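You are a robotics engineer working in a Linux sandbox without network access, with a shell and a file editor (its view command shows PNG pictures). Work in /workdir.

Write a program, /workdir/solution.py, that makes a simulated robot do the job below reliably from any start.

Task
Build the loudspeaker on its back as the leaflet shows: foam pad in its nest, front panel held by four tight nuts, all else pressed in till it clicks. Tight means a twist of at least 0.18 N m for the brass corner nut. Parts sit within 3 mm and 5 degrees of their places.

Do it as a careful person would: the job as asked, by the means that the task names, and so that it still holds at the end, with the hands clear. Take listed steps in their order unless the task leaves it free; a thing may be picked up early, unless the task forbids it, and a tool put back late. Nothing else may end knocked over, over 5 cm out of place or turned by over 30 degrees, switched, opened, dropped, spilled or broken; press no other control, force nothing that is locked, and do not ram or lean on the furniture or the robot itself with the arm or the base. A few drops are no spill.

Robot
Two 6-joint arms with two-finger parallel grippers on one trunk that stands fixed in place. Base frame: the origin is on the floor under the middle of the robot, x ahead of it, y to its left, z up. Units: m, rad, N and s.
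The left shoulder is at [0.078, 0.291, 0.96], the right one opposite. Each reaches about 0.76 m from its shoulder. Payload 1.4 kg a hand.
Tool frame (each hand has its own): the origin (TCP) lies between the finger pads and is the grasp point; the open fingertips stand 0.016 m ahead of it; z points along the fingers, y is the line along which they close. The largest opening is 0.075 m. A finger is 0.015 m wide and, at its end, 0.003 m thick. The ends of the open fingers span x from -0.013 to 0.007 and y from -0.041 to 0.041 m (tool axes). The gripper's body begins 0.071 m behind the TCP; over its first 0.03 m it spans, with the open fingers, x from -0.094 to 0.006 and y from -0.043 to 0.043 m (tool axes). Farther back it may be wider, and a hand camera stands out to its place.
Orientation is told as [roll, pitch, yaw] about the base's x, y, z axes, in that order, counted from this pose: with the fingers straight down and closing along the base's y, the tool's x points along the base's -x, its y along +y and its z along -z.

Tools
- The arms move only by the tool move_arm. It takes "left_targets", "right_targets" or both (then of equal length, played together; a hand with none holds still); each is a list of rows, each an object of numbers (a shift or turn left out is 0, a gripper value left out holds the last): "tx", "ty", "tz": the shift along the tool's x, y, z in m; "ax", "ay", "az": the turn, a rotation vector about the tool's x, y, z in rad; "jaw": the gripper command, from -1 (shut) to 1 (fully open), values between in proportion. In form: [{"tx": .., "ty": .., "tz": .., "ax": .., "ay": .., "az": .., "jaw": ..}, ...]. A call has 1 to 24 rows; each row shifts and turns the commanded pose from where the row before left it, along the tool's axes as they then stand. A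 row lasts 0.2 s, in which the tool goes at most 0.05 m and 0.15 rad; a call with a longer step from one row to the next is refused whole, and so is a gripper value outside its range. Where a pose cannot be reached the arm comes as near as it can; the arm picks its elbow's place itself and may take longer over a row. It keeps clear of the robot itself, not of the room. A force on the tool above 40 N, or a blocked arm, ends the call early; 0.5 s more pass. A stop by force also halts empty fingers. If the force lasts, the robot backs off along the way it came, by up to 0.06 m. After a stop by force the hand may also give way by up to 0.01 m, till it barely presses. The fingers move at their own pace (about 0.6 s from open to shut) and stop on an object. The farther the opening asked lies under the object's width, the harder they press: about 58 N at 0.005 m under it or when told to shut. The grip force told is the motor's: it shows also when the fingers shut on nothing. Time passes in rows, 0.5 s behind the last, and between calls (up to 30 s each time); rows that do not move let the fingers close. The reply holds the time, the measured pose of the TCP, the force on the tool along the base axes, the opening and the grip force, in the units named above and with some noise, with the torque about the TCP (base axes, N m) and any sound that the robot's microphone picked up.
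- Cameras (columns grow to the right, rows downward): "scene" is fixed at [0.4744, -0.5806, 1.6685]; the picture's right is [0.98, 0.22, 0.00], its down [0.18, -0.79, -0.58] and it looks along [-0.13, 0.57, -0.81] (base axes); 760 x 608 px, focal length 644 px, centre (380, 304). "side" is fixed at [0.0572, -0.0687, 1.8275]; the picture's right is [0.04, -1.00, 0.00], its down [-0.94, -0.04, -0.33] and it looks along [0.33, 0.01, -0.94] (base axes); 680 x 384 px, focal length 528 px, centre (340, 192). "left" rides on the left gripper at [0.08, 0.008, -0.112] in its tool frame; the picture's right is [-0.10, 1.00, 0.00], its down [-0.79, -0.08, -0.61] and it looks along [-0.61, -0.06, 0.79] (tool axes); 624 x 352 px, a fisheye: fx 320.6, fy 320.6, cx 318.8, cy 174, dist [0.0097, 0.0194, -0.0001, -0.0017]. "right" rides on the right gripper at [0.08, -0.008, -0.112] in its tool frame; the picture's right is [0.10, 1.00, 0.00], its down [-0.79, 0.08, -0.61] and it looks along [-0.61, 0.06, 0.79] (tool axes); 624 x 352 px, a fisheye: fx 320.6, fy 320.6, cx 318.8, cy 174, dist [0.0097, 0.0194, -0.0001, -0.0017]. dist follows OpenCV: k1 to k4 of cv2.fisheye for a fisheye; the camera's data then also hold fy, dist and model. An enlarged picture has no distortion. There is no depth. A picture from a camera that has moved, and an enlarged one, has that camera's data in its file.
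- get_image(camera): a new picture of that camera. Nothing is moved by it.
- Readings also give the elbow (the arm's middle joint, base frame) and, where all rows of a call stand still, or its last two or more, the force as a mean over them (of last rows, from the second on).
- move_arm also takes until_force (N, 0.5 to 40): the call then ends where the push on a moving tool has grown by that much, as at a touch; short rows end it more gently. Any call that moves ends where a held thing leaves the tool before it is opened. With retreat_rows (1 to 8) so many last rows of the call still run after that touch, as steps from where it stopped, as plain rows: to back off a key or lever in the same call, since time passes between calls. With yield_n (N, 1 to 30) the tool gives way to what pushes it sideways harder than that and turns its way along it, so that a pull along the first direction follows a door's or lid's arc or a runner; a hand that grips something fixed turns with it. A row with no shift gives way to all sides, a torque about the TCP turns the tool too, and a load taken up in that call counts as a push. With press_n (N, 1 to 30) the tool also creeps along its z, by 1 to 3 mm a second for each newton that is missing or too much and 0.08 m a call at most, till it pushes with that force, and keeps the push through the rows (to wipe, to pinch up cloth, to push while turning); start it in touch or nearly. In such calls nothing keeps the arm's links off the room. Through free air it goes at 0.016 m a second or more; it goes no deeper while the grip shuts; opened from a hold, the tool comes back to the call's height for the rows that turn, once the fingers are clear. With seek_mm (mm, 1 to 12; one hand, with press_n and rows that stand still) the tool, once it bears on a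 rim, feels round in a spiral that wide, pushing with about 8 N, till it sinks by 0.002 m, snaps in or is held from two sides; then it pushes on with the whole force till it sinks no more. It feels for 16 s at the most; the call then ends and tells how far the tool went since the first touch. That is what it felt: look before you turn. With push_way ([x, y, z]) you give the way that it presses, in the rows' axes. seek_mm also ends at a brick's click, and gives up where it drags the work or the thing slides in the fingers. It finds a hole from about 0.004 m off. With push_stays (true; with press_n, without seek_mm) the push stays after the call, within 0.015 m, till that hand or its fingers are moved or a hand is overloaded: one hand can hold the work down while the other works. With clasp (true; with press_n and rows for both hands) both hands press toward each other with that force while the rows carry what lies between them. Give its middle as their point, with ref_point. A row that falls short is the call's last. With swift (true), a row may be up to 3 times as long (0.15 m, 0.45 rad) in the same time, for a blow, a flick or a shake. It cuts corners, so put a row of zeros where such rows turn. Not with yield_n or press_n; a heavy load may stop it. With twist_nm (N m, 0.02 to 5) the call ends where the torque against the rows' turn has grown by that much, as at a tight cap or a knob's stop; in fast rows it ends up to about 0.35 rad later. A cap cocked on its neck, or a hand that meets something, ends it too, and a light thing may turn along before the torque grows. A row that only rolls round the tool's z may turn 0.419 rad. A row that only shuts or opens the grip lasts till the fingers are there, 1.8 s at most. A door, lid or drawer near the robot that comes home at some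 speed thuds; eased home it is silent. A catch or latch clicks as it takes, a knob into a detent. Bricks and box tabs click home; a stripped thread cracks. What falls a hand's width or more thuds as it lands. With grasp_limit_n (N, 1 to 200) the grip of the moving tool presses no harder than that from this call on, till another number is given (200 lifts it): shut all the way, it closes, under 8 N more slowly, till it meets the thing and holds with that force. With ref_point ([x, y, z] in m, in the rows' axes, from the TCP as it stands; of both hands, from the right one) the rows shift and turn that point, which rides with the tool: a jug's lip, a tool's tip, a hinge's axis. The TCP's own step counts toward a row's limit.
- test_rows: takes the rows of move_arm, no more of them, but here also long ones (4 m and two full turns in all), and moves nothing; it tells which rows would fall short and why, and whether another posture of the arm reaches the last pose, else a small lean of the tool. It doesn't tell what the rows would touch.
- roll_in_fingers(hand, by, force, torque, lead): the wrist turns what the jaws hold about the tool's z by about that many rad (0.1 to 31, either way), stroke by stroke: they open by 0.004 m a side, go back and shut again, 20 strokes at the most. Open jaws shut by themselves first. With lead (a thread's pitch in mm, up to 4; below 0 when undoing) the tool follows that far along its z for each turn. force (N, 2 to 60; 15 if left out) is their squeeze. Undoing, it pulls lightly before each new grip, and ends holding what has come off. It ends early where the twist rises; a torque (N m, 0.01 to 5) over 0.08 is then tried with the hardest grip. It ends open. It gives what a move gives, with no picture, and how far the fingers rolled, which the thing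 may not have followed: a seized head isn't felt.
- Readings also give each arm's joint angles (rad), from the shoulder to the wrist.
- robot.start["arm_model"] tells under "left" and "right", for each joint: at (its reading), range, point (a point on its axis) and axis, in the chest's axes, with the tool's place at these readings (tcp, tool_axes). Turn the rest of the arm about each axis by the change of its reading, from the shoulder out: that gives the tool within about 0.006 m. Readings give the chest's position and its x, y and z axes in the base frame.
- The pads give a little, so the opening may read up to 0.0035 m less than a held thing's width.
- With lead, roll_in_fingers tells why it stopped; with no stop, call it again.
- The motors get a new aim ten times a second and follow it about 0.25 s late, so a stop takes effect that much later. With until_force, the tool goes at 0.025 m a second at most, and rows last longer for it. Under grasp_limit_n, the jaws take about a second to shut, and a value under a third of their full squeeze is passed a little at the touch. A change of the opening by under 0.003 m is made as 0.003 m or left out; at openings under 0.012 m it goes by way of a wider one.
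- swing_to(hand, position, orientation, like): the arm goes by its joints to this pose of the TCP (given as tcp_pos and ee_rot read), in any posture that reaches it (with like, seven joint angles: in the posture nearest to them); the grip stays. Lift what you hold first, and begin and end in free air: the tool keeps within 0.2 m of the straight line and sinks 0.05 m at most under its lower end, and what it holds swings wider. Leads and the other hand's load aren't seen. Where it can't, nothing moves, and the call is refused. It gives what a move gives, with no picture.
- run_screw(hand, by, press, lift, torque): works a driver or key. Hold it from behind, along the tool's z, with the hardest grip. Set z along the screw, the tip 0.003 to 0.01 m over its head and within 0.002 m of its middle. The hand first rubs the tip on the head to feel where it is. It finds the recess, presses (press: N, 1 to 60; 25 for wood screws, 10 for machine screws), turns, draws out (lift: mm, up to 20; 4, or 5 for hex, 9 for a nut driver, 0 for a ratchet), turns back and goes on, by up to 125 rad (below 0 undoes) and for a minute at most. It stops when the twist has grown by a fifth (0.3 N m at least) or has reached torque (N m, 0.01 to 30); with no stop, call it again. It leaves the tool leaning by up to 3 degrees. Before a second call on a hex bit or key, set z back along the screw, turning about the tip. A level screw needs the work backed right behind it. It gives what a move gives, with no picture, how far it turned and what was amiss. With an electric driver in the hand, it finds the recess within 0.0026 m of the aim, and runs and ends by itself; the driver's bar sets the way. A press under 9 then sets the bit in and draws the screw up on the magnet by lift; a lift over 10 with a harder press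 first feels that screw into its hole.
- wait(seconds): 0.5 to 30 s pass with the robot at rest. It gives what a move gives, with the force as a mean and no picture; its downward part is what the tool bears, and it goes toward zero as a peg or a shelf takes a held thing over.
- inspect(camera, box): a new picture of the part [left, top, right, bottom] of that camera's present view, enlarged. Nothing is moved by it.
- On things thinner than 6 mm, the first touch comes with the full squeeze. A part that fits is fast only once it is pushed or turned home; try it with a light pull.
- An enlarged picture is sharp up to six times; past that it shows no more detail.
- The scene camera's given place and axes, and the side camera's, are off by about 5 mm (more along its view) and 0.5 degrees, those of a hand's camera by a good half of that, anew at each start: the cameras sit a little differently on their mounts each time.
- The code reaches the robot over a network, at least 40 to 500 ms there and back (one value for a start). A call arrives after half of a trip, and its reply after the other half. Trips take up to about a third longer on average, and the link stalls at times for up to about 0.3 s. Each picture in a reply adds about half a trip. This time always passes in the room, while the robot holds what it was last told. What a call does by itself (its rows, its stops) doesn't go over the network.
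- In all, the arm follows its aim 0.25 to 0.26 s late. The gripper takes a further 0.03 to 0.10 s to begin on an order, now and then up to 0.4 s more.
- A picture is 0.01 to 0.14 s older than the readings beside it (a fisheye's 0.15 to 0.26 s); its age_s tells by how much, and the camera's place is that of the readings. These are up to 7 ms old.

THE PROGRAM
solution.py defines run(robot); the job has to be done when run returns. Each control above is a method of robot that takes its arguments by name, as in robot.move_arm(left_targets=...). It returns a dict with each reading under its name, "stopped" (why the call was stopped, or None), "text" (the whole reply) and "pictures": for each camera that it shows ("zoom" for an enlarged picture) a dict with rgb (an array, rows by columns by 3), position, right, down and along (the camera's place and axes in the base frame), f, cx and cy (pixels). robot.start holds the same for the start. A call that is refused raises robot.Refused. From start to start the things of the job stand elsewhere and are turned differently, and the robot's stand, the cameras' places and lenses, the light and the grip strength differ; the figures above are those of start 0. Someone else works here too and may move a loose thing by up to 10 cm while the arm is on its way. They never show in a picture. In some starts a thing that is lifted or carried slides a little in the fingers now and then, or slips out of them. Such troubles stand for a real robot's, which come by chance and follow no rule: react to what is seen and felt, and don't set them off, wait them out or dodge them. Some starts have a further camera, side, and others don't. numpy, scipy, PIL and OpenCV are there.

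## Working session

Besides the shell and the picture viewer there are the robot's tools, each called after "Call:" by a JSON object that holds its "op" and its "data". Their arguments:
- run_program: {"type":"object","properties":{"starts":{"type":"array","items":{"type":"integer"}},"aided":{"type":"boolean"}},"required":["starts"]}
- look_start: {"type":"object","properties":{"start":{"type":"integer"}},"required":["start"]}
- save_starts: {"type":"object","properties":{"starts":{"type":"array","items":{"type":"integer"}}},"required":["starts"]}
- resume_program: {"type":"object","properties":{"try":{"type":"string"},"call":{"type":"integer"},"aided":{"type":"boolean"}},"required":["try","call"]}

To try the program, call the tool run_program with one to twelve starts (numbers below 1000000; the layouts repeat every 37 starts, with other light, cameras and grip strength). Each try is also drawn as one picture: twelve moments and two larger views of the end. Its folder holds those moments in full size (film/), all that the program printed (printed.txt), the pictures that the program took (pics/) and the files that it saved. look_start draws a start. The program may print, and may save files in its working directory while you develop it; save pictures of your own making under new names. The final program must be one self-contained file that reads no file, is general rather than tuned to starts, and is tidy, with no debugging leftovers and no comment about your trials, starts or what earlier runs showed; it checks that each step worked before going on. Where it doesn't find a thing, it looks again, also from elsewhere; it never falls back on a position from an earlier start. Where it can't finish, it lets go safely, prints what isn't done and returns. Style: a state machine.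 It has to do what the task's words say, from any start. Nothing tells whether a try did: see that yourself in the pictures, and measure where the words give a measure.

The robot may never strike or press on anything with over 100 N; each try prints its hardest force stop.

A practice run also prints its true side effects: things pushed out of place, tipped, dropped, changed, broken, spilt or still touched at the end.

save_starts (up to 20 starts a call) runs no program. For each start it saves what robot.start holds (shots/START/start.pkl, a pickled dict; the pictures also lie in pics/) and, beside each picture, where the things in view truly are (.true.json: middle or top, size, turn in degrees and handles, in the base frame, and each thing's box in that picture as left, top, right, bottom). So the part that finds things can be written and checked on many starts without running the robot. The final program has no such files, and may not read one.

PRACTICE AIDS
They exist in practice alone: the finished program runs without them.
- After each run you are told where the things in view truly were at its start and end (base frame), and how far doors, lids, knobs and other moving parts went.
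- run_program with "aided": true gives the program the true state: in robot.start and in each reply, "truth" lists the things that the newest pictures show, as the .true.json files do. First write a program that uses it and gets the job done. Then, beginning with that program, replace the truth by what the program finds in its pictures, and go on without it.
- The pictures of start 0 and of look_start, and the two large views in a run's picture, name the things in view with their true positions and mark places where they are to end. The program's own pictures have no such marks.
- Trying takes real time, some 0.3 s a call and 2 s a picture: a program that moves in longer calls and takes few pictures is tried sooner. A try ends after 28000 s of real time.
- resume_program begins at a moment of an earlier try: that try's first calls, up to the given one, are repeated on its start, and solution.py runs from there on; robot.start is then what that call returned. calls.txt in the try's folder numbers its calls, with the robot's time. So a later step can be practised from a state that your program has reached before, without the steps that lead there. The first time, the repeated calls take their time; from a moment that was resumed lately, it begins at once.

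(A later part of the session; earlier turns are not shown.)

```bash
cd /workdir; cat src/60_plan* src/65_bench*
```

```text
# ---------------------------------------------------------------- planning

SPARE_OPENINGS = (0.022, 0.011)
REGRASP_COST, PICK_LIFT = 4.0, 0.035
Stand = namedtuple("Stand", "T opening")
Move = namedtuple("Move", "cost arm G width pick place")
Stroke = namedtuple("Stroke", "arm seat lean bank first middle last drift", defaults=(0, 0, 0, np.zeros((3, 3))))


def awkwardness(arm, relief, poses, opening, lift, floor=0.0015):
    """What it costs to have the hand at each pose: infinite where it cannot be, or cannot come straight down."""
    cost = np.full(len(poses), np.inf)
    allowed = poses[:, 2, 2] < -0.45
    for T in arm.barred:
        allowed &= ((np.linalg.norm((poses - T)[:, :3, 3], axis=1) > 0.05)
                    | (np.linalg.norm((poses - T)[:, :3, :3], axis=(1, 2)) > 0.5))
    index = np.flatnonzero(allowed)
    if len(index):
        room = np.minimum(*(arm.calibration.rough_joints(shift(0, 0, up) @ poses[index])[1] for up in (0, lift)))
        index, room = index[room > 0.04], room[room > 0.04]
    if len(index):
        clear, above = relief.clearance(poses[index], hand_points(opening))
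        lean = np.arccos(np.minimum(-poses[index, 2, 2], 1))
        cost[index] = np.where((clear > 0.0018) & (above > floor),
                               (0.005 / np.maximum(clear, 1e-4)) ** 2 + 0.1 / room + (lean / 0.6) ** 2, np.inf)
    return cost


def stands(arm, relief, kind, grasps, T, lift):
    """For each grasp of a part at T: the least cost, with the hand's pose and opening at that cost."""
    poses = T @ kind.spins()[None] @ grasps.G[:, None]
    cost, opening = np.full(poses.shape[:2], np.inf), np.zeros(poses.shape[:2])
    skew = np.abs(poses[..., 2, 1])
    for width in np.unique(grasps.width):
        for extra, spare in enumerate(SPARE_OPENINGS):
            rows = (grasps.width == width)[:, None] & (skew < 0.4) & (cost > 1.5)
            wide = min(width + spare, MAX_OPENING)
            now = awkwardness(arm, relief, poses[rows], wide, lift) + 0.6 * extra + (skew[rows] / 0.3) ** 2
            opening[rows] = np.where(now < cost[rows], wide, opening[rows])
            cost[rows] = np.minimum(now, cost[rows])
    best = np.arange(len(cost)), cost.argmin(1)
    return cost[best], poses[best], opening[best]


def route(arm, relief, goal, points):
    """Three legs of joint aims that lead to the goal: up, across and down, as low as is safe."""
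    ends = arm.q, goal
    heights = [arm.calibration.true(q, STILL)[2, 3] for q in ends]
    for level in np.arange(min(heights), 1.14, 0.015):
        rises = [max(level - z, 0) for z in heights]
        tops = [arm.lifted(q, rise) for q, rise in zip(ends, rises)]
        line = np.linspace(*tops, 3 + int(np.abs(tops[1] - tops[0]).max() / 0.04))
        poses = np.array([arm.calibration.true(q, STILL) for q in line]) @ arm.grip_frame
        clear, above = relief.clearance(poses, points)
        far = np.linalg.norm(poses[-1, :3, 3] - poses[0, :3, 3]) + 0.1 * np.abs(tops[1] - tops[0]).max()
        if clear.min() > np.clip(0.25 * far, 0.004, 0.018) and above.min() > np.clip(0.5 * far, 0.004, 0.045):
            up, down = ([arm.lifted(q, rise * part) for part in (0, 0.25, 0.5, 0.75, 1)] if rise else []
                        for q, rise in zip(ends, rises))
            return up[1:], [tops[1]], down[-2::-1]
    raise Trouble("no free way for the hand")


def viewpoint(scene, arms, point, far=1.0, facing=None):
    """An arm and a pose from which its camera shows a point well; with `facing`, from about that side."""
    R = leaning(*(grid(range(0, 360, 15), range(-10, 46, 9))[:, :2].T * DEG))
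    poses = np.vstack([pose(R, point - R @ np.array(place) * far * MM)
                       for place in ((0, 0, 55), (15, 0, 80), (30, 0, 115), (30, 0, 160))])
    relief, blockers, options = scene.relief(), [scene.cabinet.part, scene.panel.part, scene.trunk], []
    for arm in arms:
        eyes = poses[:, :3, :3] @ arm.eye + poses[:, :3, 3]
        towards = unit(eyes - point)
        cost = (awkwardness(arm, relief, poses, MAX_OPENING, 0, 0.025) + 25 * np.linalg.norm(eyes - point, axis=1)
                + np.linalg.norm(arm.chain.base - point) + (-4 * towards[:, 2] if facing is None else -9 * towards @ facing))
        index = np.flatnonzero(np.isfinite(cost))
        index = index[relief.clearance(poses[index], hand_points(MAX_OPENING))[0] > 0.012]
        for i in index[np.argsort(cost[index])][:150]:
            hidden = 1 - clear_of(eyes[i], point + 0.018 * around(6), [], blockers).mean()
            options.append((cost[i] + 12 * hidden, arm, poses[i]))
    if not options:
        raise Trouble("no place to look from")
    return min(options, key=lambda option: option[0])[1:]


def free_spots(scene, relief, arms, kind):
    """Level places with room to set a part down, a few handy ones for each arm and for both."""
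    spots = moved(scene.board, grid(range(-130, 131, 10), range(-440, 451, 10)) * MM)
    spots[:, 2] = scene.ground(spots, scene.cabinet.kind)
    rings = np.vstack([r * around(12) for r in np.arange(0, 0.075, 0.008)])
    points = spots[:, None] + rings
    level = (np.abs(relief.height(points, 1) - spots[:, 2:]) < 0.002) & (points[..., 0] > scene.board[0, 3] - 0.155)
    free = np.where(level, 0.08, np.linalg.norm(rings, axis=1)).min(1)
    roomy = free > np.abs(kind.corners[:, :2]).max(0).min() + 0.008
    spots, free = spots[roomy], free[roomy]
    reach = np.array([np.linalg.norm((spots - arm.chain.base)[:, :2], axis=1) for arm in arms])
    chosen = []
    for worth in [free - 0.4 * np.abs(r - 0.33) for r in reach for _ in range(2)] + [0.5 * free - reach.max(0)] * 3:
        for other in chosen:
            worth = np.where(np.linalg.norm(spots - other, axis=1) < 0.04, -np.inf, worth)
        if len(worth) and np.isfinite(worth.max()):
            chosen.append(spots[worth.argmax()])
    return chosen + [moved(scene.panel.T, np.array([40, 0, FACE - RIM]) * MM)] * (kind.name in ("crossover", "foam"))


def restings(scene, relief, kind, spots):
    """The poses in which a part has room to stand or lie on the spots."""
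    yaws = spin(np.arange(8) * 45 * DEG)
    poses = list(yaws[:8 // kind.turns] if kind.turns else yaws[:1])
    if kind.lying:
        T = pose(turn(Y * kind.lying)) @ shift(-kind.middle)
        poses += list(yaws @ shift(-Z * moved(T, kind.corners)[:, 2].min()) @ T)
    placed = [(shift(spot) @ T, moved(T, kind.skin) + spot, spot[2]) for spot in spots for T in poses]
    return [T for T, skin, z in placed if relief.height(skin, 3).max() < z + 0.002 < scene.ground(skin, kind).min() + 0.004]


def plan_move(scene, arms, thing, seat):
    """The first move of the cheapest way to bring a part to its seat, and whether that move ends there.

    The part is set down in between if need be. Without a seat it is only put out of the way.
    """
    kind, relief, crowded = thing.kind, scene.relief(thing), scene.relief()

    def table(T, up=PICK_LIFT, relief=relief):
        return [stands(arm, relief, kind, kind.grasps, T, up) for arm in arms]

    def best(a, b):
        options = []
        for arm, here, there in zip(arms, a, b):
            cost = here[0] + there[0] + kind.grasps.cost
            g = cost.argmin()
            options.append(Move(cost[g], arm, kind.grasps.G[g], kind.grasps.width[g],
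                                Stand(here[1][g], here[2][g]), Stand(there[1][g], there[2][g])))
        return min(options, key=lambda move: move.cost)

    start, total, first, final = table(thing.T, relief=crowded), np.inf, None, True
    if seat is not None:
        goal = table(shift(0, 0, kind.short) @ seat, kind.entry - kind.short + kind.hover)
        first = best(start, goal)
        total = first.cost
    if total > 3 * REGRASP_COST:
        places = restings(scene, relief, kind, free_spots(scene, crowded if seat is None else relief, arms, kind))
        stops = [table(T) for T in places if T[2, 2] > 0.9]
        onward = [REGRASP_COST + (0 if seat is None else best(stop, goal).cost) for stop in stops]
        for attempt in range(3):
            for stop, rest in zip(stops, onward):
                move = best(start, stop)
                if move.cost + rest < total:
                    total, first, final = move.cost + rest, move, False
            if total < (5 + 2 * attempt) * REGRASP_COST or attempt == 2:
                break
            between = stops + [table(T) for T in places if attempt and T[2, 2] < 0.9]
            onward = [min((best(stop, later).cost + rest + REGRASP_COST for later, rest in zip(stops, onward)), default=np.inf)
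                      for stop in between]
            stops = between
    if not np.isfinite(total):
        raise NoWay(f"no way to take the {kind.name} to its place")
    return first, final


def pinched(thing, G, hand):
    """The pose that a part takes when the pads shut on it at the grasp G: square between them, and in their middle."""
    T, across = thing.T, hand[:3, 1]
    if thing.kind.turns:
        own = min((T @ thing.kind.spins() @ G), key=lambda grasp: np.linalg.norm(gap(grasp, hand)[3:]))
    else:
        own = T @ spin(np.arctan2(*(T[:3, :3].T @ across)[1::-1]) - np.pi / 2) @ G
    angle = wrap(heading_of(hand, 0) - heading_of(own, 0))
    return shift(own[:3, 3] + across * (across @ (hand - own)[:3, 3])) @ spin(angle) @ shift(-own[:3, 3]) @ T


def plan_press(scene, arms, thing):
    """An arm and the pose in which its fingertips stand on a part to press it home."""
    kind = thing.kind
    heading, lean = grid(range(0, 360, 10), range(0, 51, 5))[:, :2].T * DEG
    R, points = leaning(heading, lean), moved(thing.T, kind.press.point) + kind.press.ahead * leaning(heading, np.pi / 2)[..., 2]
    poses, relief = pose(R, points - R @ FINGERTIP), scene.relief(thing)
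    costs = [awkwardness(arm, relief, poses, kind.press.opening, 0.02) for arm in arms]
    arm, cost = min(zip(arms, costs), key=lambda option: option[1].min())
    if not np.isfinite(cost.min()):
        raise Trouble(f"no way to press the {kind.name}")
    return arm, poses[cost.argmin()]


def berth(scene, arms):
    """The place for the cabinet from which its far studs are in easy reach."""
    studs = moved(scene.board, np.c_[STUDS, np.zeros(4)] * MM)
    reach = np.min([np.linalg.norm((studs - arm.chain.base)[:, :2], axis=1) for arm in arms], 0).max()
    return moved(scene.board, -X * np.clip(reach - 0.515, 0, 0.08))


def in_the_way(scene, move):
    """The loose parts that the cabinet would run into on a move along its length."""
    swept = inv(shift(move / 2) @ scene.cabinet.T)
    half = np.array([0.112 + np.linalg.norm(move) / 2, 0.069])
    skins = {thing: moved(swept @ thing.T, thing.kind.skin) for thing in scene.things if not thing.seated}
    return [thing for thing, skin in skins.items() if skin[:, 2].min() < 0.005 and (np.abs(skin[:, :2]) < half).all(1).any()]


def plan_slide(scene, arms, move):
    """An arm, its stand astride the cabinet's near end, and the gap that the fingers leave there on each side."""
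    x, z, width = (-94.5, FACE - 10, 31) if scene.panel.seated else (-104.7, RIM - 12, 10.4)
    grasps, cabinet, options = pinches([(x, 0, z)], (90, -90), range(-30, 31, 5), width), scene.cabinet, []
    for arm in arms:
        cost, poses, openings = stands(arm, scene.relief(), cabinet.kind, grasps, cabinet.T, PICK_LIFT)
        cost += awkwardness(arm, scene.relief(*scene.assembly), shift(move) @ poses, openings.max(), PICK_LIFT) + grasps.cost
        options.append((cost.min(), arm, Stand(poses[cost.argmin()], openings[cost.argmin()])))
    cost, arm, stand = min(options, key=lambda option: option[0])
    if not np.isfinite(cost):
        raise NoWay("no way to slide the cabinet")
    return arm, stand, (stand.opening - width * MM) / 2


NUT_OPENING = 0.05


def drift_at(stroke, heading):
    """How much farther off the hand sees the nut at a heading than at the stroke's first."""
    return np.stack([np.interp(heading, (stroke.last, stroke.middle, stroke.first), axis) for axis in stroke.drift.T], -1)


def on_nut(stroke, base, heading):
    """The hand's pose at a nut whose underside has its middle at `base`."""
    R = leaning(heading, stroke.lean, stroke.bank)
    pad = np.array([np.interp(stroke.lean, (0, 0.7), (0, 1.5)), 0, 11]) * MM
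    tips = FINGERTIP - pad + np.outer((1, -1), Y) * 0.014
    return pose(R, base + drift_at(stroke, heading) + Z * (0.003 - (R[..., 2, :] @ tips.T).min()) - R @ pad)


def nut_arc(stroke, base, first, last, hop=0.0):
    """Poses of the hand round a nut, one for each row, rising by `hop` in between."""
    parts = np.linspace(0, 1, 2 + int(abs(last - first) / np.interp(stroke.lean, (0, 0.6), (14 * DEG, 10 * DEG))))
    return shift(np.outer(hop * np.sin(np.pi * parts), Z)) @ on_nut(stroke, base, first + (last - first) * parts)


def plan_stroke(scene, arms, nut, seat):
    """The arm, the slant of the hand and the range of headings that turn a nut farthest at one go."""
    relief, options = scene.relief(nut), []
    for arm in arms:
        towards = seat[:3, 3] - arm.chain.base
        headings = np.arctan2(towards[1], towards[0]) + np.arange(150, -151, -5) * DEG
        for lean, bank, _ in grid(range(0, 46, 5), (0, -10, 10)):
            stroke = Stroke(arm, seat[:3, 3], lean * DEG, bank * DEG)
            poses = on_nut(stroke, seat[:3, 3], headings)
            fine = np.isfinite(awkwardness(arm, relief, poses, NUT_OPENING, 0.015, 0))
            fine &= arm.calibration.rough_joints(poses)[1] > 0.1
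            bounds = np.flatnonzero(np.diff(np.r_[0, fine, 0])).reshape(-1, 2)
            for first, end in bounds:
                span = min(headings[first] - headings[end - 1], 210 * DEG)
                middle = (headings[first] + headings[end - 1]) / 2
                options.append((span * (1 - lean / 130 - abs(bank) / 30),
                                stroke._replace(first=middle + span / 2, middle=middle, last=middle - span / 2)))
    worth, stroke = max(options, key=lambda option: option[0], default=(0, None))
    if worth < 10 * DEG:
        raise Trouble("no way to turn the nut")
    return stroke


# ---------------------------------------------------------------- getting about and looking

PARKED = np.array([0.22, 0.52, 1.03])
# Where the left hand looks over the board from: mm from the board's middle, then heading, lean and bank in degrees.
OUTLOOKS = [(-60, 60, 200, -20, 5, 0), (0, 20, 150, 0, 25, 0), (-20, -40, 160, 10, 20, 10), (-130, 90, 140, 0, 10, 0),
            (10, 120, 150, -50, 30, 10), (-70, 170, 170, -60, 0, 0), (-70, 200, 160, -120, -12, 0),
            (-20, 270, 150, -75, 15, -15), (-110, 290, 190, 10, -10, 0), (-60, 400, 170, 20, -10, 0)]
SEARCH_ORDER = ("panel", "woofer", "ring", "foam", "crossover", "tweeter", "tube", "capacitor", "nut")
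SEEN = 0.3


class Bench:
    """Both arms, and what they know of the table."""

    def __init__(self, robot):
        self.link, self.kinds = Link(robot), make_kinds()
        self.arms = [Arm(self.link, side) for side in ("left", "right")]
        self.fixed = {name: self.fixed_view(picture) for name, picture in robot.start["pictures"].items()
                      if name not in ("left", "right")}
        self.scene, self.arm, self.goal, self.mirages = None, self.arms[0], np.eye(4), []

    def go(self, arm, T, opening=None):
        """Takes a hand, with what it holds, to a pose by a free way."""
        self.arm, self.goal, goal = arm, T, arm.joints(T)
        points = hand_points(max(arm.opening, opening or 0))
        if arm.held:
            points = np.vstack([points, moved(arm.H, arm.held.kind.skin)])
        up, across, down = route(arm, self.scene.relief(arm.held), goal, points) if self.scene else ([], [goal], [])
        if up:
            arm.follow(up, rest=0)
        if arm.adrift:
            arm.anchor()
        arm.follow(across, rest=0 if down else 2, opening=opening)
        if down:
            arm.follow(down)

    def park(self, *arms):
        for arm in arms:
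            place = PARKED * [1, arm.sign, 1]
            T = pose(leaning(np.arctan2(*(place - arm.chain.base)[1::-1]), 5 * DEG), place)
            if np.abs(arm.joints(T) - arm.q).max() > 0.15:
                self.go(arm, T)

    def travel(self, arm, T, opening=None):
        self.park(*(other for other in self.arms if other is not arm))
        self.go(arm, T, opening)

    def fixed_view(self, picture):
        view = View(picture)
        view.cover([hull for arm in self.arms for hull in arm.hulls()] + [hull for hull, _ in trunk_shape().hulls()])
        return view

    def find_board(self):
        """Finds the board with the fixed cameras or, failing that, with those of the hands."""
        self.scene = None
        self.park(*self.arms)
        views = [self.fixed_view(self.link("get_image", camera=name)["pictures"][name]) for name in self.fixed]
        score, board = find_board(views + list(self.fixed.values()), self.kinds, 0.007)
        for arm in self.arms:
            if score < 0.6:
                self.travel(arm, pose(leaning(-0.3 * arm.sign, 0), (0.38, 0.1 * arm.sign, 1.04)))
                score, board = max((score, board), find_board([arm.look("wide")], self.kinds, 0.05), key=lambda x: x[0])
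        if score < 0.4:
            raise Trouble("the work board is not to be seen")
        self.scene = Scene(self.kinds, board)

    def outlooks(self, arm):
        """Takes a hand over its half of the board, and yields a picture from each place."""
        relief = self.scene.relief()
        changes = grid((0, -30, 30, -60, 60), (0, 10, -10, 20), (0, 30))
        for x, y, z, heading, lean, bank in OUTLOOKS:
            places = (np.array([x, y * arm.sign, z]) + changes * [1, 0, 1]) * MM
            poses = self.scene.board @ pose(leaning(heading * arm.sign * DEG, (lean + changes[:, 1]) * DEG,
                                                    bank * arm.sign * DEG), places)
            cost = awkwardness(arm, relief, poses, MAX_OPENING, 0.02) + np.abs(changes) @ (0.03, 0.1, 0.03)
            if np.isfinite(cost.min()):
                try:
                    self.travel(arm, poses[cost.argmin()], MAX_OPENING)
                except OutOfReach:
                    arm.barred.append(self.goal)
                else:
                    yield arm.look("wide")

    def calibrate(self):
        """Learns where each hand truly is by the board and the cabinet, and returns the pictures taken for it."""
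        views, landmarks = [], self.scene.parts()
        for arm in self.arms:
            arm.calibration, arm.grip_frame, arm.finger_doubt = Calibration(arm.chain), np.eye(4), 6.0
            taken = [(view, arm.learn_from(view, landmarks)) for view in self.outlooks(arm)]
            if sum(good for _, good in taken) < 4:
                raise Trouble(f"the {arm.side} camera does not make out the cabinet")
            arm.find_fingers([view for view, _ in taken[:5]])
            views += [view for view, _ in taken]
        self.scene.trunk = trunk_shape(), shift(np.mean([arm.calibration.ends()[0][:3, 3] for arm in self.arms], 0))
        return views

    def tiles(self):
        """Enlarged pictures of the table from those fixed cameras that show the cabinet."""
        self.park(*self.arms)
        views, board = [], self.scene.board
        for name, whole in self.fixed.items():
            tiles = []
            for y in (-0.28, 0, 0.28):
                pixels = whole.project(moved(board, [0, y, 0]) + 0.21 * around(16))
                box = np.clip([pixels.min(0), pixels.max(0)], 0, whole.free.shape[::-1]).round().astype(int)
                if np.diff(box, axis=0).min() > 40:
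                    tiles.append(self.fixed_view(self.link("inspect", camera=name, box=box.ravel().tolist())["pictures"]["zoom"]))
            found = fit(tiles, self.scene.parts(), board[:3, 3], spreads(np.eye(3) * 0.01, np.eye(3) * 0.01))
            for tile in tiles if found.score > 0.5 else ():
                tile.T, tile.blurred = inv(found.move) @ tile.T, {}
                views.append(tile)
        return views

    def views_round(self, point):
        """Pictures of the surroundings of a point from above, one from each side."""
        views = []
        for side in (Y, -Y):
            arm, T = viewpoint(self.scene, self.arms, point, 2.0, unit(Z + 0.4 * side))
            self.travel(arm, T, MAX_OPENING)
            views.append(arm.look("wide", at=point))
        return views

    def take_stock(self, views, wanted):
        """Adds to the scene those of the wanted parts that it lacks and the views show."""
        for name in SEARCH_ORDER:
            kind, missing = self.kinds[name], wanted.count(name) - len(self.scene.loose(name))
            if missing > 0:
                found = [T for T, _ in search(views, self.scene, kind, missing, self.scene.things)
                         if not any(other is kind and np.linalg.norm(moved(T, kind.middle) - place) < 0.01
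                                    for other, place in self.mirages)]
                for T in found[:missing]:
                    self.scene.add(kind, T)

    def face(self, thing, facing=None):
        """Brings a camera close to a part, and returns that arm."""
        arm, T = viewpoint(self.scene, self.arms, thing.middle, np.clip(thing.kind.size / 0.045, 1, 1.5), facing)
        self.travel(arm, T, MAX_OPENING)
        return arm

    def examine(self, thing, facing=None):
        """Finds the pose of a loose part from close by; tells whether the part is there."""
        scene, kind = self.scene, thing.kind
        view, others = self.face(thing, facing).look(kind.zoom, at=thing.middle), scene.parts(thing)
        found = refine([view], kind, thing.T, others, 0.003)
        if found.score < 0.6 or thing is not scene.panel:
            spot = scene.under(thing.middle, kind)
            heights = scene.relief(thing).height(spot + grid(*[np.linspace(-1, 1, 9) * (kind.size + 0.004)] * 2))
            tilts = (False,) if np.abs(heights - spot[2]).max() < 0.002 else (False, True)
            anew = locate([view], scene, kind, spot, 0.014, others, tilts=tilts)
            found = anew if anew.score > found.score - 0.03 else found
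        return self.note(thing, found, view)

    def note(self, thing, found, view):
        if found.score > SEEN:
            thing.update(found.T)
            if thing.kind.name == "capacitor":
                thing.up += silver_end(view, thing, self.scene.parts(thing))
            if thing.up < 0:
                thing.flip()
        return found.score > SEEN

    def sight_resting(self, arm, thing, lift=0.0005, tilt=0.008, perhaps=None):
        """Corrects the pose of a part from where the hand is, also trying another pose; tells whether the part is there."""
        view, guesses = arm.look(thing.kind.zoom, at=thing.middle), [thing] + [Thing(thing.kind, perhaps)] * (perhaps is not None)
        found = [track(view, guess, self.scene.parts(thing), guess.middle, np.diag([0.001, 0.001, lift]),
                       np.diag([tilt, tilt, min(0.0012 / thing.kind.reach, 0.05)])) for guess in guesses]
        return self.note(thing, max(found, key=lambda sighting: sighting.score), view)

    def sight_held(self, arm):
        """Corrects the pose of the part in the fingers, where it may have slid."""
        thing, T = arm.held, arm.T
        thing.T = T @ arm.H
        if thing.kind.soft:
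            return
        shifts = np.array([0.0003 * unit(np.cross(Z, T[:3, 1])), 0.0005 * T[:3, 1], 0.001 * Z])
        found = track(arm.look(thing.kind.zoom, at=thing.middle), thing, self.scene.parts(thing), T[:3, 3], shifts,
                      (T[:3, :3] * [0.01, 0.03, 0.01]).T)
        if found.score > 0.2:
            thing.update(found.T)
            arm.H = inv(T) @ thing.T

    def sight_stud(self, arm, seat):
        """The seat of a nut, moved to where its stud stands in the panel's wider hole."""
        view = arm.look("normal", at=moved(self.scene.cabinet.T, seat[:3, 3]))
        T = self.sight_cabinet(arm, moved(self.scene.cabinet.T, seat[:3, 3]), view)
        found = fit([view], [(stud_shape(), T @ seat)], moved(T, seat[:3, 3]), spreads(np.eye(3)[:2] * 0.0007), [arm.held.part])
        return inv(T) @ found.move @ T @ seat if found.score > 0.35 else seat

    def sight_landing(self, arm, place):
        """How far from a place in the cabinet the held part has come down, and whether it was made out.

        One picture tells the height roughly and, if the part has come down at the place's height, the rest exactly.
        """
        thing, point = arm.held, moved(self.scene.cabinet.T, place)
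        thing.T, view = arm.T @ arm.H, arm.look("normal", at=point)
        point, sight = moved(self.sight_cabinet(arm, point, view), place), thing.middle - view.eye
        height = thing.T[2, 3] - point[2]
        T = shift(-sight * height / sight[2]) @ thing.T
        found = refine([view], thing.kind, T, self.scene.parts(thing), 0.001, 1e-5, 0.02)
        return np.r_[((found.T if found.score > 0.2 else T)[:3, 3] - point)[:2], height], found.score > 0.25

    def sight_cabinet(self, arm, point, view=None):
        """Finds the cabinet anew round a point of it, and returns its pose as this arm sees it."""
        scene, view = self.scene, view or arm.look("wide" if arm.held is self.scene.panel else "normal", at=point)
        parts, others = [thing.part for thing in scene.assembly], scene.parts(*scene.assembly)
        found = fit([view], parts, point, spreads(np.diag([0.002, 0.002, 0.001]), np.diag([0.004, 0.004, 0.01])), others)
        if found.score < 0.55:
            wider = fit_hard([view], parts, point, spreads(np.diag([0.01, 0.01, 0.002]), np.diag([0.005, 0.005, 0.05])),
                             others, 0.55, 9)
            found = wider if wider.score > found.score + 0.05 else found
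        if found.score < 0.35:
            raise Trouble("the cabinet is not where it was")
        T = found.move @ scene.cabinet.T
        scene.move_assembly(T)
        return T
```

```bash
cd /workdir; cat src/70_builder* src/90_main*
```

```text
# ---------------------------------------------------------------- the state machine

State = Enum("State", "SURVEY CHOOSE SLIDE SEARCH LOOK PLAN PICK SET_DOWN INSERT CHECK PRESS STANCE SCREW TIGHTEN "
                      "RECOVER FINISH DONE")
MAX_TROUBLES, MAX_STATES = 14, 200
PRESS_FORCES = (4, 9, 15, 21, 27, 32)
RUNNING_GRIP, SEATING_TWIST, TIGHT_TWIST = 14, 0.15, 0.42
FREE_THREAD, PITCH, NUT_STIFFNESS = 0.006, 0.001, 2.5


class Step:
    """A step of the leaflet, and how it has gone so far."""

    def __init__(self, name, seat):
        self.name, self.seat = name, shift(np.array(seat) * MM)
        self.troubles = self.states = self.slides = self.searches = self.presses = self.deliveries = 0
        self.strokes = self.false_stops = 0
        self.clicks, self.last_seen, self.stroke, self.unconfirmed = None, None, None, False


class Builder:
    """Each state is a method that does one thing, checks it and returns the next state."""

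    def __init__(self, robot):
        self.bench, self.steps = Bench(robot), [Step(*step) for step in LEAFLET]
        self.thing = self.move = self.trouble = None
        self.final = self.aside = self.surveyed = False

    @property
    def scene(self):
        return self.bench.scene

    @property
    def step(self):
        return self.steps[0]

    @property
    def seat(self):
        return self.scene.cabinet.T @ self.step.seat

    @property
    def height(self):
        """How far the part is above its seat."""
        return (self.thing.T - self.seat)[2, 3]

    @property
    def off_axis(self):
        return np.linalg.norm((self.thing.middle - self.seat[:3, 3])[:2])

    @property
    def clicked(self):
        return self.thing.kind.clicks and self.step.clicks is not None and self.bench.link.clicks > self.step.clicks

    def run(self, state=State.SURVEY):
        while state is not State.DONE:
            try:
                state = self.enter(state)
            except Exception as trouble:
                self.trouble, state = trouble, State.RECOVER
                self.step.troubles += 1

    def enter(self, state):
        if self.steps:
            self.step.states += 1
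            if self.step.states > MAX_STATES or self.step.troubles > MAX_TROUBLES:
                state = State.FINISH
        return getattr(self, state.name.lower())()

    def survey(self):
        """Finds the board, learns where the hands truly are, and finds the parts."""
        self.bench.find_board()
        views = self.bench.calibrate()
        self.bench.take_stock(views + self.bench.tiles(), [step.name for step in self.steps])
        self.surveyed = True
        return State.CHOOSE

    def choose(self):
        """Takes up the leaflet's next step with the handiest part for it."""
        if not self.steps:
            return State.FINISH
        if self.step.slides < 3 and np.linalg.norm(self.slide_wanted()) > 0.03:
            blockers = in_the_way(self.scene, self.slide_wanted())
            if not blockers:
                return State.SLIDE
            if self.step.name in ("nut", "woofer"):
                self.step.slides += 1
                self.thing, self.aside = blockers[0], True
                return State.LOOK
        things = self.scene.loose(self.step.name)
        if not things:
            return State.SEARCH
        self.thing = min(things, key=lambda thing: thing.failures + np.linalg.norm(thing.middle - self.seat[:3, 3]))
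        self.aside = False
        return State.LOOK

    def slide_wanted(self):
        """The cabinet is drawn near for the fine work, and goes back while a finger still fits into the woofer's hole."""
        goal = self.scene.board[:3, 3] if self.step.name == "woofer" else berth(self.scene, self.bench.arms)
        along = self.scene.cabinet.T[:3, 0] * (self.step.name != "ring")
        return along * (along @ (goal - self.scene.cabinet.T[:3, 3]))

    def slide(self):
        """Sets the fingers astride the cabinet's near end and drags it along."""
        bench, scene, move, planned = self.bench, self.scene, self.slide_wanted(), self.scene.cabinet.T
        self.step.slides += 1
        arm, stand, slack = plan_slide(scene, bench.arms, move)
        bench.travel(arm, shift(0, 0, PICK_LIFT) @ stand.T, stand.opening)
        T = bench.sight_cabinet(arm, stand.T[:3, 3]) @ inv(planned) @ stand.T
        arm.arrive(T)
        start, way, end, force = scene.cabinet.T, unit(move), slack + np.linalg.norm(move), 2.0
        for length in np.r_[np.arange(slack, end, 0.008), end, end]:
            force = arm.haul(shift(length * way) @ T, way, force)
            gone = way * max((arm.T - T)[:3, 3] @ way - slack, 0)
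            scene.move_assembly(shift(gone) @ start)
        arm.relax()
        arm.glide(shift(gone) @ T, pace=0.3)
        arm.rise(PICK_LIFT)
        bench.sight_cabinet(arm, arm.T[:3, 3])
        return State.CHOOSE

    def search(self):
        """Looks for a missing part: round the place where it was last seen, and next time all over the table."""
        bench, step = self.bench, self.step
        step.searches += 1
        if step.last_seen is not None and step.searches % 2:
            views = bench.views_round(step.last_seen)
        else:
            views = [view for arm in bench.arms for view in bench.outlooks(arm)] + bench.tiles()
            self.scene.things = [thing for thing in self.scene.things if thing.seated or thing is self.scene.panel]
            step.troubles += 2
            if step.searches > 3:
                bench.mirages.clear()
        bench.take_stock(views, [step.name for step in self.steps])
        return State.CHOOSE

    def look(self):
        """Finds how the part lies; of the capacitor also which end is the silver one."""
        bench, thing = self.bench, self.thing
        if thing.misses > 2 or not (bench.examine(thing) or bench.examine(thing, unit(Z + np.cross(Z, bench.arm.T[:3, 0])))):
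            self.scene.things.remove(thing)
            bench.mirages.append((thing.kind, thing.middle))
            self.step.last_seen = thing.middle
            return State.SEARCH
        if thing.kind.name == "capacitor":
            near = thing.T[:3, 2] * np.sign(thing.T[:3, 2] @ (bench.arm.chain.base - thing.middle))
            for end in (near, -near):
                if thing.up < 0.5:
                    bench.examine(thing, unit(end + 0.5 * Z))
        on_stud = thing.kind.name == self.step.name == "nut" and self.off_axis < 0.004 and self.height < FREE_THREAD + 0.003
        return State.STANCE if on_stud and self.scene.panel.seated else State.PLAN

    def plan(self):
        """Plans the part's next move. If there is none, another part is tried, or a neighbour is put aside."""
        thing = self.thing
        self.step.deliveries = self.step.presses = 0
        try:
            self.move, self.final = plan_move(self.scene, self.bench.arms, thing, None if self.aside else self.seat)
        except NoWay as trouble:
            thing.failures += 1
            self.trouble, self.step.troubles = trouble, self.step.troubles + 1
            near = [other for other in self.scene.things if not other.seated and other.failures < thing.failures
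                    and other is not self.scene.panel and np.linalg.norm(other.middle - thing.middle) < other.kind.reach + 0.07]
            if self.aside or not near or any(other.failures < thing.failures for other in self.scene.loose(self.step.name)):
                return State.CHOOSE
            self.thing, self.aside = min(near, key=lambda other: np.linalg.norm(other.middle - thing.middle)), True
            return State.LOOK
        return State.PICK

    def pick(self):
        """Looks once more from just above the part, grips it and lifts it."""
        bench, thing, move, planned = self.bench, self.thing, self.move, self.thing.T
        arm, kind = move.arm, thing.kind
        bench.travel(arm, shift(0, 0, PICK_LIFT) @ move.pick.T, move.pick.opening)
        self.step.unconfirmed = not bench.sight_resting(arm, thing) and not self.step.unconfirmed
        T = bench.goal = thing.T @ inv(planned) @ move.pick.T
        change = gap(move.pick.T, T)
        if self.step.unconfirmed:
            return State.LOOK
        if np.linalg.norm(change[:3]) > 0.005 or np.linalg.norm(change[3:]) > 10 * DEG:
            return State.PLAN
        arm.glide(shift(0, 0, 0.012) @ T)
        arm.arrive(T)
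        arm.trim(np.zeros(3), T[:3, 3], 0.0012, tries=3)
        arm.set_opening(0, grasp_limit_n=kind.grip)
        if not 0.55 * move.width < arm.opening < move.width + 0.007:
            thing.misses += 1
            raise Lost(f"the fingers missed the {kind.name}")
        thing.T = pinched(thing, move.G, arm.T)
        if not kind.soft:
            bench.sight_resting(arm, thing, tilt=0.02)
        arm.held, arm.H, arm.calibration.load = thing, inv(arm.T) @ thing.T, kind.weight
        arm.rise(PICK_LIFT)
        self.check_hold()
        return State.INSERT if self.final else State.SET_DOWN

    def check_hold(self):
        if self.move.arm.opening < 0.5 * self.move.width:
            raise Trouble(f"the {self.thing.kind.name} has slipped out of the fingers")

    def hand_for(self, T):
        """The hand's pose, as near as may be to the planned one, that puts the held part at T."""
        kind, H, planned = self.thing.kind, self.move.arm.H, self.move.place.T
        if kind.turns:
            return min(T @ kind.spins() @ inv(H), key=lambda hand: np.linalg.norm(gap(hand, planned)[3:]))
        R = swing((planned @ H)[:3, 2], T[:3, 2]) @ planned[:3, :3]
        return pose(R, moved(T, kind.middle) - R @ moved(H, kind.middle))

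    def let_go(self):
        arm = self.move.arm
        arm.calibration.load = 0.0
        arm.relax()
        self.thing.T, arm.held = arm.T @ arm.H, None
        arm.set_opening(self.move.place.opening, grasp_limit_n=200)
        arm.rise(0.03)

    def set_down(self):
        """Puts the part down, to take it anew or to have it out of the way."""
        arm, kind, place = self.move.arm, self.thing.kind, self.move.place.T @ inv(self.move.G)
        self.bench.travel(arm, shift(0, 0, 0.02) @ self.hand_for(place))
        self.check_hold()
        self.bench.sight_held(arm)
        arm.glide(shift(0, 0, 0.005) @ self.hand_for(place))
        arm.glide(shift(0, 0, -0.002) @ self.hand_for(place), pace=0.15, free=False)
        for _ in range(2):
            height = (moved(arm.T @ arm.H, kind.middle) - moved(place, kind.middle))[2]
            if height > 0.0015:
                arm.lower(arm.H[:3, 3], height + 0.001)
        if height > 0.004:
            arm.barred.append(self.bench.goal)
        self.let_go()
        self.thing.T = shift(0, 0, (moved(place, kind.middle) - self.thing.middle)[2]) @ self.thing.T
        return State.CHOOSE if self.aside else State.LOOK

    def insert(self):
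        """Lines the held part up with its seat by sight, works it in and presses it home."""
        bench, step, kind, arm = self.bench, self.step, self.thing.kind, self.move.arm
        step.deliveries += 1
        step.clicks = bench.link.clicks
        bench.travel(arm, self.hand_for(shift(0, 0, kind.entry + kind.hover) @ self.seat))
        self.check_hold()
        seat = self.sight_seat(arm)
        if kind.name == "nut":
            step.seat = bench.sight_stud(arm, step.seat)
        arm.glide(self.hand_for(shift(0, 0, kind.entry + 0.004) @ seat), pace=0.3)
        seat = self.sight_seat(arm)
        (self.thread_on if kind.name == "nut" else self.fit_in)(arm, seat)
        self.let_go()
        return State.STANCE if kind.name == "nut" else State.CHECK

    def fit_in(self, arm, seat):
        kind, tip = self.thing.kind, arm.H[:3, 3]
        arm.trim(tip, seat[:3, 3] + kind.entry * Z, 0.0005, self.hand_for(seat)[:3, :3] if kind.turns else None, (0.002, 0.006))
        arm.lower(tip, moved(arm.T, tip)[2] - seat[2, 3] - max(kind.entry - 0.0045, -0.0005))
        self.work_in(seat, max(kind.entry - 0.0035, 0.0035 if kind.short else 0.002))
        arm.glide(self.hand_for(shift(0, 0, kind.short) @ seat), pace=0.15, free=False)
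        self.work_in(seat, kind.short + 0.0025)
        if not kind.short:
            self.bear_on(arm, tip, PRESS_FORCES if kind.clicks else (3,))

    def thread_on(self, arm, seat):
        """Sets the held nut down on the stud's end, sees how far off it is, and sets it down anew till it drops on."""
        tip, entry = arm.H[:3, 3], self.thing.kind.entry
        q, move, sight = arm.q, seat[:3, 3] + entry * Z - moved(arm.T, tip), seat[:3, 3] - moved(arm.T, arm.eye)
        doubts = 0.0003 * np.array([unit(np.cross(Z, sight)), unit(sight * [1, 1, 0]) / unit(sight)[2]])
        unseen = 0
        for count in range(14):
            q = q + arm.fine_step(tip, move, None)[0]
            arm.touch_down(q, tip)
            off, seen = self.bench.sight_landing(arm, self.step.seat[:3, 3] + entry * Z)
            if np.linalg.norm((moved(arm.T, tip) - seat[:3, 3])[:2]) > 0.007:
                break
            if off[2] < (FREE_THREAD - entry) / 2:
                return
            unseen = 0 if seen else unseen + 1
            if unseen > 1:
                self.step.deliveries += 2
                raise Trouble("the nut has turned in the fingers")
            wish = np.sqrt(max(count - 2, 0) / 2) * np.array([np.cos(2.4 * count), np.sin(2.4 * count)]) @ doubts
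            move = (wish - off) * [1, 1, 0]
            move = unit(move) * (min(0.7 * np.linalg.norm(move), 0.002) if count else min(np.linalg.norm(move), 0.004))
        raise Trouble("the nut does not go on its stud")

    def sight_seat(self, arm):
        if arm.held:
            self.bench.sight_held(arm)
        return self.bench.sight_cabinet(arm, self.seat[:3, 3]) @ self.step.seat

    def work_in(self, seat, height):
        """Rubs the held part to and fro over its seat, in a widening spiral, till it has sunk to that height."""
        arm, kind, tip, drag = self.move.arm, self.thing.kind, self.move.arm.H[:3, 3], 0.2
        for count in range(24):
            here = moved(arm.T, tip)
            if here[2] - seat[2, 3] < height or self.clicked:
                return
            move = (seat[:3, 3] - here + turn(Z * 2.4 * count) @ X * 0.0005 * np.sqrt(count)) * [1, 1, 0]
            move += 0.001 * unit(move)
            angle = gap(arm.T, self.hand_for(seat))[5] + 0.0004 / kind.reach * (count % 3 - 1) if kind.turns else None
            force = 2 + count % 4 // 3 * 2
            arm.rub(tip, move, angle, force, drag * force)
            drag = np.clip(drag + 50 * (here + move - moved(arm.T, tip)) @ unit(move), 0, 0.8)
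        raise Trouble(f"the {kind.name} does not go in")

    def bear_on(self, arm, point, forces):
        """Pushes down harder and harder, till the part clicks or the hand slides off."""
        start = moved(arm.T, point)
        for force in forces:
            if self.clicked or np.linalg.norm(moved(arm.T, point) - start) > 0.007 + self.thing.kind.short + 0.0007 * force:
                break
            arm.push(point, force)
        arm.relax()

    def check(self):
        """A click tells that the part is home; without one, it is looked at."""
        bench, thing, kind = self.bench, self.thing, self.thing.kind
        if self.clicked:
            return self.done()
        arm, on_studs = bench.face(thing), thing is self.scene.panel
        seat = self.seat if on_studs else self.sight_seat(arm)
        if not bench.sight_resting(arm, thing, lift=0.003, tilt=0.03, perhaps=seat):
            return State.LOOK
        aside, above = np.linalg.norm((thing.middle - moved(seat, kind.middle))[:2]), thing.T[2, 3] - seat[2, 3]
        turned = min(np.linalg.norm(gap(T, thing.T)[3:]) for T in seat @ kind.spins()) if kind.turns else tilt_of(thing.T)
        aside -= 0.003 * on_studs
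        if not kind.clicks and aside < 0.0025 and above < 0.0025 and turned < 3.5 * DEG and tilt_of(thing.T) < 0.003 / kind.reach:
            return self.done()
        pressable = aside < 0.004 and above < kind.entry + 0.002 and turned < 15 * DEG
        return State.PRESS if pressable and self.step.presses < 3 else State.PLAN

    def press(self):
        """Presses the part home with the fingertips."""
        thing, kind, before = self.thing, self.thing.kind, self.thing.T
        self.step.presses += 1
        arm, T = plan_press(self.scene, self.bench.arms, thing)
        self.bench.travel(arm, shift(0, 0, 0.015) @ T, kind.press.opening)
        self.bench.sight_resting(arm, thing)
        T = shift((thing.T - before)[:3, 3]) @ T
        arm.arrive(shift(0, 0, 0.004) @ T)
        arm.trim(FINGERTIP, moved(T, FINGERTIP), 0.0008, above=(0.002, 0.004), tries=3)
        arm.glide(shift(0, 0, min(self.seat[2, 3] - thing.T[2, 3], 0)) @ T, pace=0.15, free=False)
        self.bear_on(arm, FINGERTIP, PRESS_FORCES if kind.clicks else (3, 6))
        arm.rise(0.03)
        return State.CHECK

    def done(self):
        self.thing.T, self.thing.seated = self.seat, True
        self.steps.pop(0)
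        return State.CHOOSE

    def put_nut(self, height):
        self.thing.T = shift(0, 0, height) @ self.seat

    def sight_nut(self, arm):
        """Where the nut's seat is as this arm sees it, and how high the nut stands above it if it can be made out."""
        nut, height, view = self.thing, self.height, arm.look("normal", at=self.thing.middle)
        seat = self.bench.sight_cabinet(arm, self.seat[:3, 3], view) @ self.step.seat
        self.put_nut(height)
        found = refine([view], nut.kind, shift(0, 0, height) @ seat, self.scene.parts(nut), 0.0005, 0.003)
        return seat[:3, 3], (found.T - seat)[2, 3] if found.score > SEEN else None

    def stance(self):
        """Plans the strokes on a nut, and tries one over it to see how the hand's place errs with its heading."""
        nut, step, sightings = self.thing, self.step, []
        self.put_nut(max(self.height, 0))
        stroke = plan_stroke(self.scene, self.bench.arms, nut, self.seat)
        for heading in (stroke.last, stroke.middle, stroke.first):
            self.bench.travel(stroke.arm, on_nut(stroke, nut.T[:3, 3] + 0.01 * Z, heading), NUT_OPENING)
            sightings.append(self.sight_nut(stroke.arm))
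        seats, heights = np.array([seat for seat, _ in sightings]), [height for _, height in sightings if height is not None]
        if heights:
            self.put_nut(np.median(heights))
        elif not step.strokes:
            raise Lost("the nut is not on its stud")
        step.stroke = stroke._replace(seat=self.seat[:3, 3], drift=seats - seats[-1])
        return State.SCREW if self.height < FREE_THREAD + 0.003 or step.strokes > 3 else State.PLAN

    def to_nut(self, heading):
        """Has the open fingers stand round the nut at a heading."""
        stroke = self.step.stroke
        T = on_nut(stroke, self.seat[:3, 3] + max(self.height, 0) * Z, heading)
        miss = gap(stroke.arm.T, T)
        if np.linalg.norm(miss[:3]) > 0.009 or np.linalg.norm(miss[3:]) > 0.2:
            self.bench.travel(stroke.arm, shift(0, 0, 0.008) @ T, NUT_OPENING)
            stroke.arm.arrive(T)

    def grip_nut(self, base, heading, grip):
        nut, arm = self.thing, self.step.stroke.arm
        arm.trim(np.zeros(3), on_nut(self.step.stroke, base, heading)[:3, 3], 0.0012, tries=3)
        arm.set_opening(0.013, grasp_limit_n=grip)
        nut.misses = 0 if 0.017 < arm.opening < 0.026 else nut.misses + 1
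        if nut.misses:
            raise (Trouble if nut.misses == 1 else Lost)("the fingers missed the nut")

    def off_nut(self, arm):
        arm.relax()
        arm.set_opening(NUT_OPENING)
        arm.rise(0.022)

    def screw(self):
        """Runs the nut down by one stroke with a light grip, and feels whether it bears on the panel."""
        step, stroke, arm, height = self.step, self.step.stroke, self.step.stroke.arm, self.height
        self.to_nut(stroke.first)
        base = self.sight_seat(arm)[:3, 3] + max(height, 0) * Z
        self.put_nut(height)
        if np.linalg.norm(self.seat[:3, 3] - stroke.seat) > 0.005:
            return State.STANCE
        self.grip_nut(base, stroke.first, RUNNING_GRIP)
        twist = SEATING_TWIST + 0.04 * step.false_stops
        try:
            arm.play(arm.sweep(nut_arc(stroke, base, stroke.first, stroke.last), push=2 if height > 0.004 else 0.5),
                     pace=2.5, swift=True, twist_nm=twist)
            bears = arm.torque[2] > twist or height < -0.0007
        except OutOfReach:
            raise
        except Stopped:
            bears = True
        heading = heading_of(arm.T, stroke.middle)
        self.put_nut(height - (stroke.first - heading) / (2 * np.pi) * PITCH)
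        step.strokes += 1
        if bears:
            self.off_nut(arm)
            return State.TIGHTEN
        back = arm.sweep(nut_arc(stroke, base, heading, stroke.first, hop=0.004))
        arm.play([arm.q + arm.lead(STILL)] + back, rest=2, pace=2.5, opening=NUT_OPENING, swift=True)
        return State.SCREW

    def tighten(self):
        """Turns the nut on in small steps with the full grip, till it stands the twist."""
        stroke, arm = self.step.stroke, self.step.stroke.arm
        heading, twist = min(stroke.first, stroke.middle + 50 * DEG), 0.0
        self.step.false_stops += 1
        self.to_nut(heading)
        seat, height = self.sight_nut(arm)
        self.put_nut(max(self.height if height is None else height, 0))
        if height is not None and height > 0.0035:
            return State.SCREW
        base = seat - drift_at(stroke, heading)
        self.grip_nut(base, heading, 200)
        grip = inv(on_nut(stroke, base, heading)) @ arm.T
        while twist < TIGHT_TWIST and heading > stroke.last:
            step = np.clip((TIGHT_TWIST + 0.05 - twist) / NUT_STIFFNESS, 2 * DEG, 10 * DEG)
            arm.play(arm.sweep(on_nut(stroke, base, heading - step * np.array([0, 1])) @ grip)[1:], rest=2, pace=0.6)
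            heading, twist = heading - step, arm.torque[2]
        holds = twist >= TIGHT_TWIST and arm.opening > 0.017
        self.off_nut(arm)
        return self.done() if holds else State.TIGHTEN if twist > SEATING_TWIST else State.SCREW

    def recover(self):
        """Backs the hand off after a trouble, and finds the state to go on from."""
        bench, arm, trouble = self.bench, self.bench.arm, self.trouble
        print(f"{self.step.name}: {trouble}")
        arm.read(bench.link("wait", seconds=1))
        if isinstance(trouble, OutOfReach):
            arm.barred.append(bench.goal)
        if arm.held and arm.opening < 0.5 * self.move.width:
            arm.held.T = self.scene.dropped(arm.held.kind, arm.T @ arm.H)
            arm.held, arm.calibration.load = None, 0.0
        arm.relax()
        if not arm.held:
            arm.set_opening(arm.opening + 0.012, grasp_limit_n=200)
        arm.rise(0.03)
        if not self.surveyed:
            self.step.troubles += 3
            return State.SURVEY
        if arm.held:
            if not self.final or self.step.deliveries > 2 or isinstance(trouble, OutOfReach):
                self.move, self.final = self.move._replace(place=self.move.pick), False
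            return State.INSERT if self.final else State.SET_DOWN
        if self.thing not in self.scene.things or self.thing.seated:
            return State.CHOOSE
        if self.off_axis < 0.005 and not self.aside and not isinstance(trouble, Lost):
            return State.STANCE if self.step.name == "nut" else State.CHECK
        return State.LOOK

    def finish(self):
        """Lets go of what is still held, takes the hands clear and tells what is not done."""
        for arm in self.bench.arms:
            with suppress(Exception):
                if arm.held:
                    self.move = self.move._replace(place=self.move.pick)
                    self.set_down()
            with suppress(Exception):
                self.bench.park(arm)
        if self.steps:
            print(f"Not done: {', '.join(step.name for step in self.steps)} ({self.trouble})")
        else:
            print("The loudspeaker is built.")
        return State.DONE


def run(robot):
    Builder(robot).run()
```

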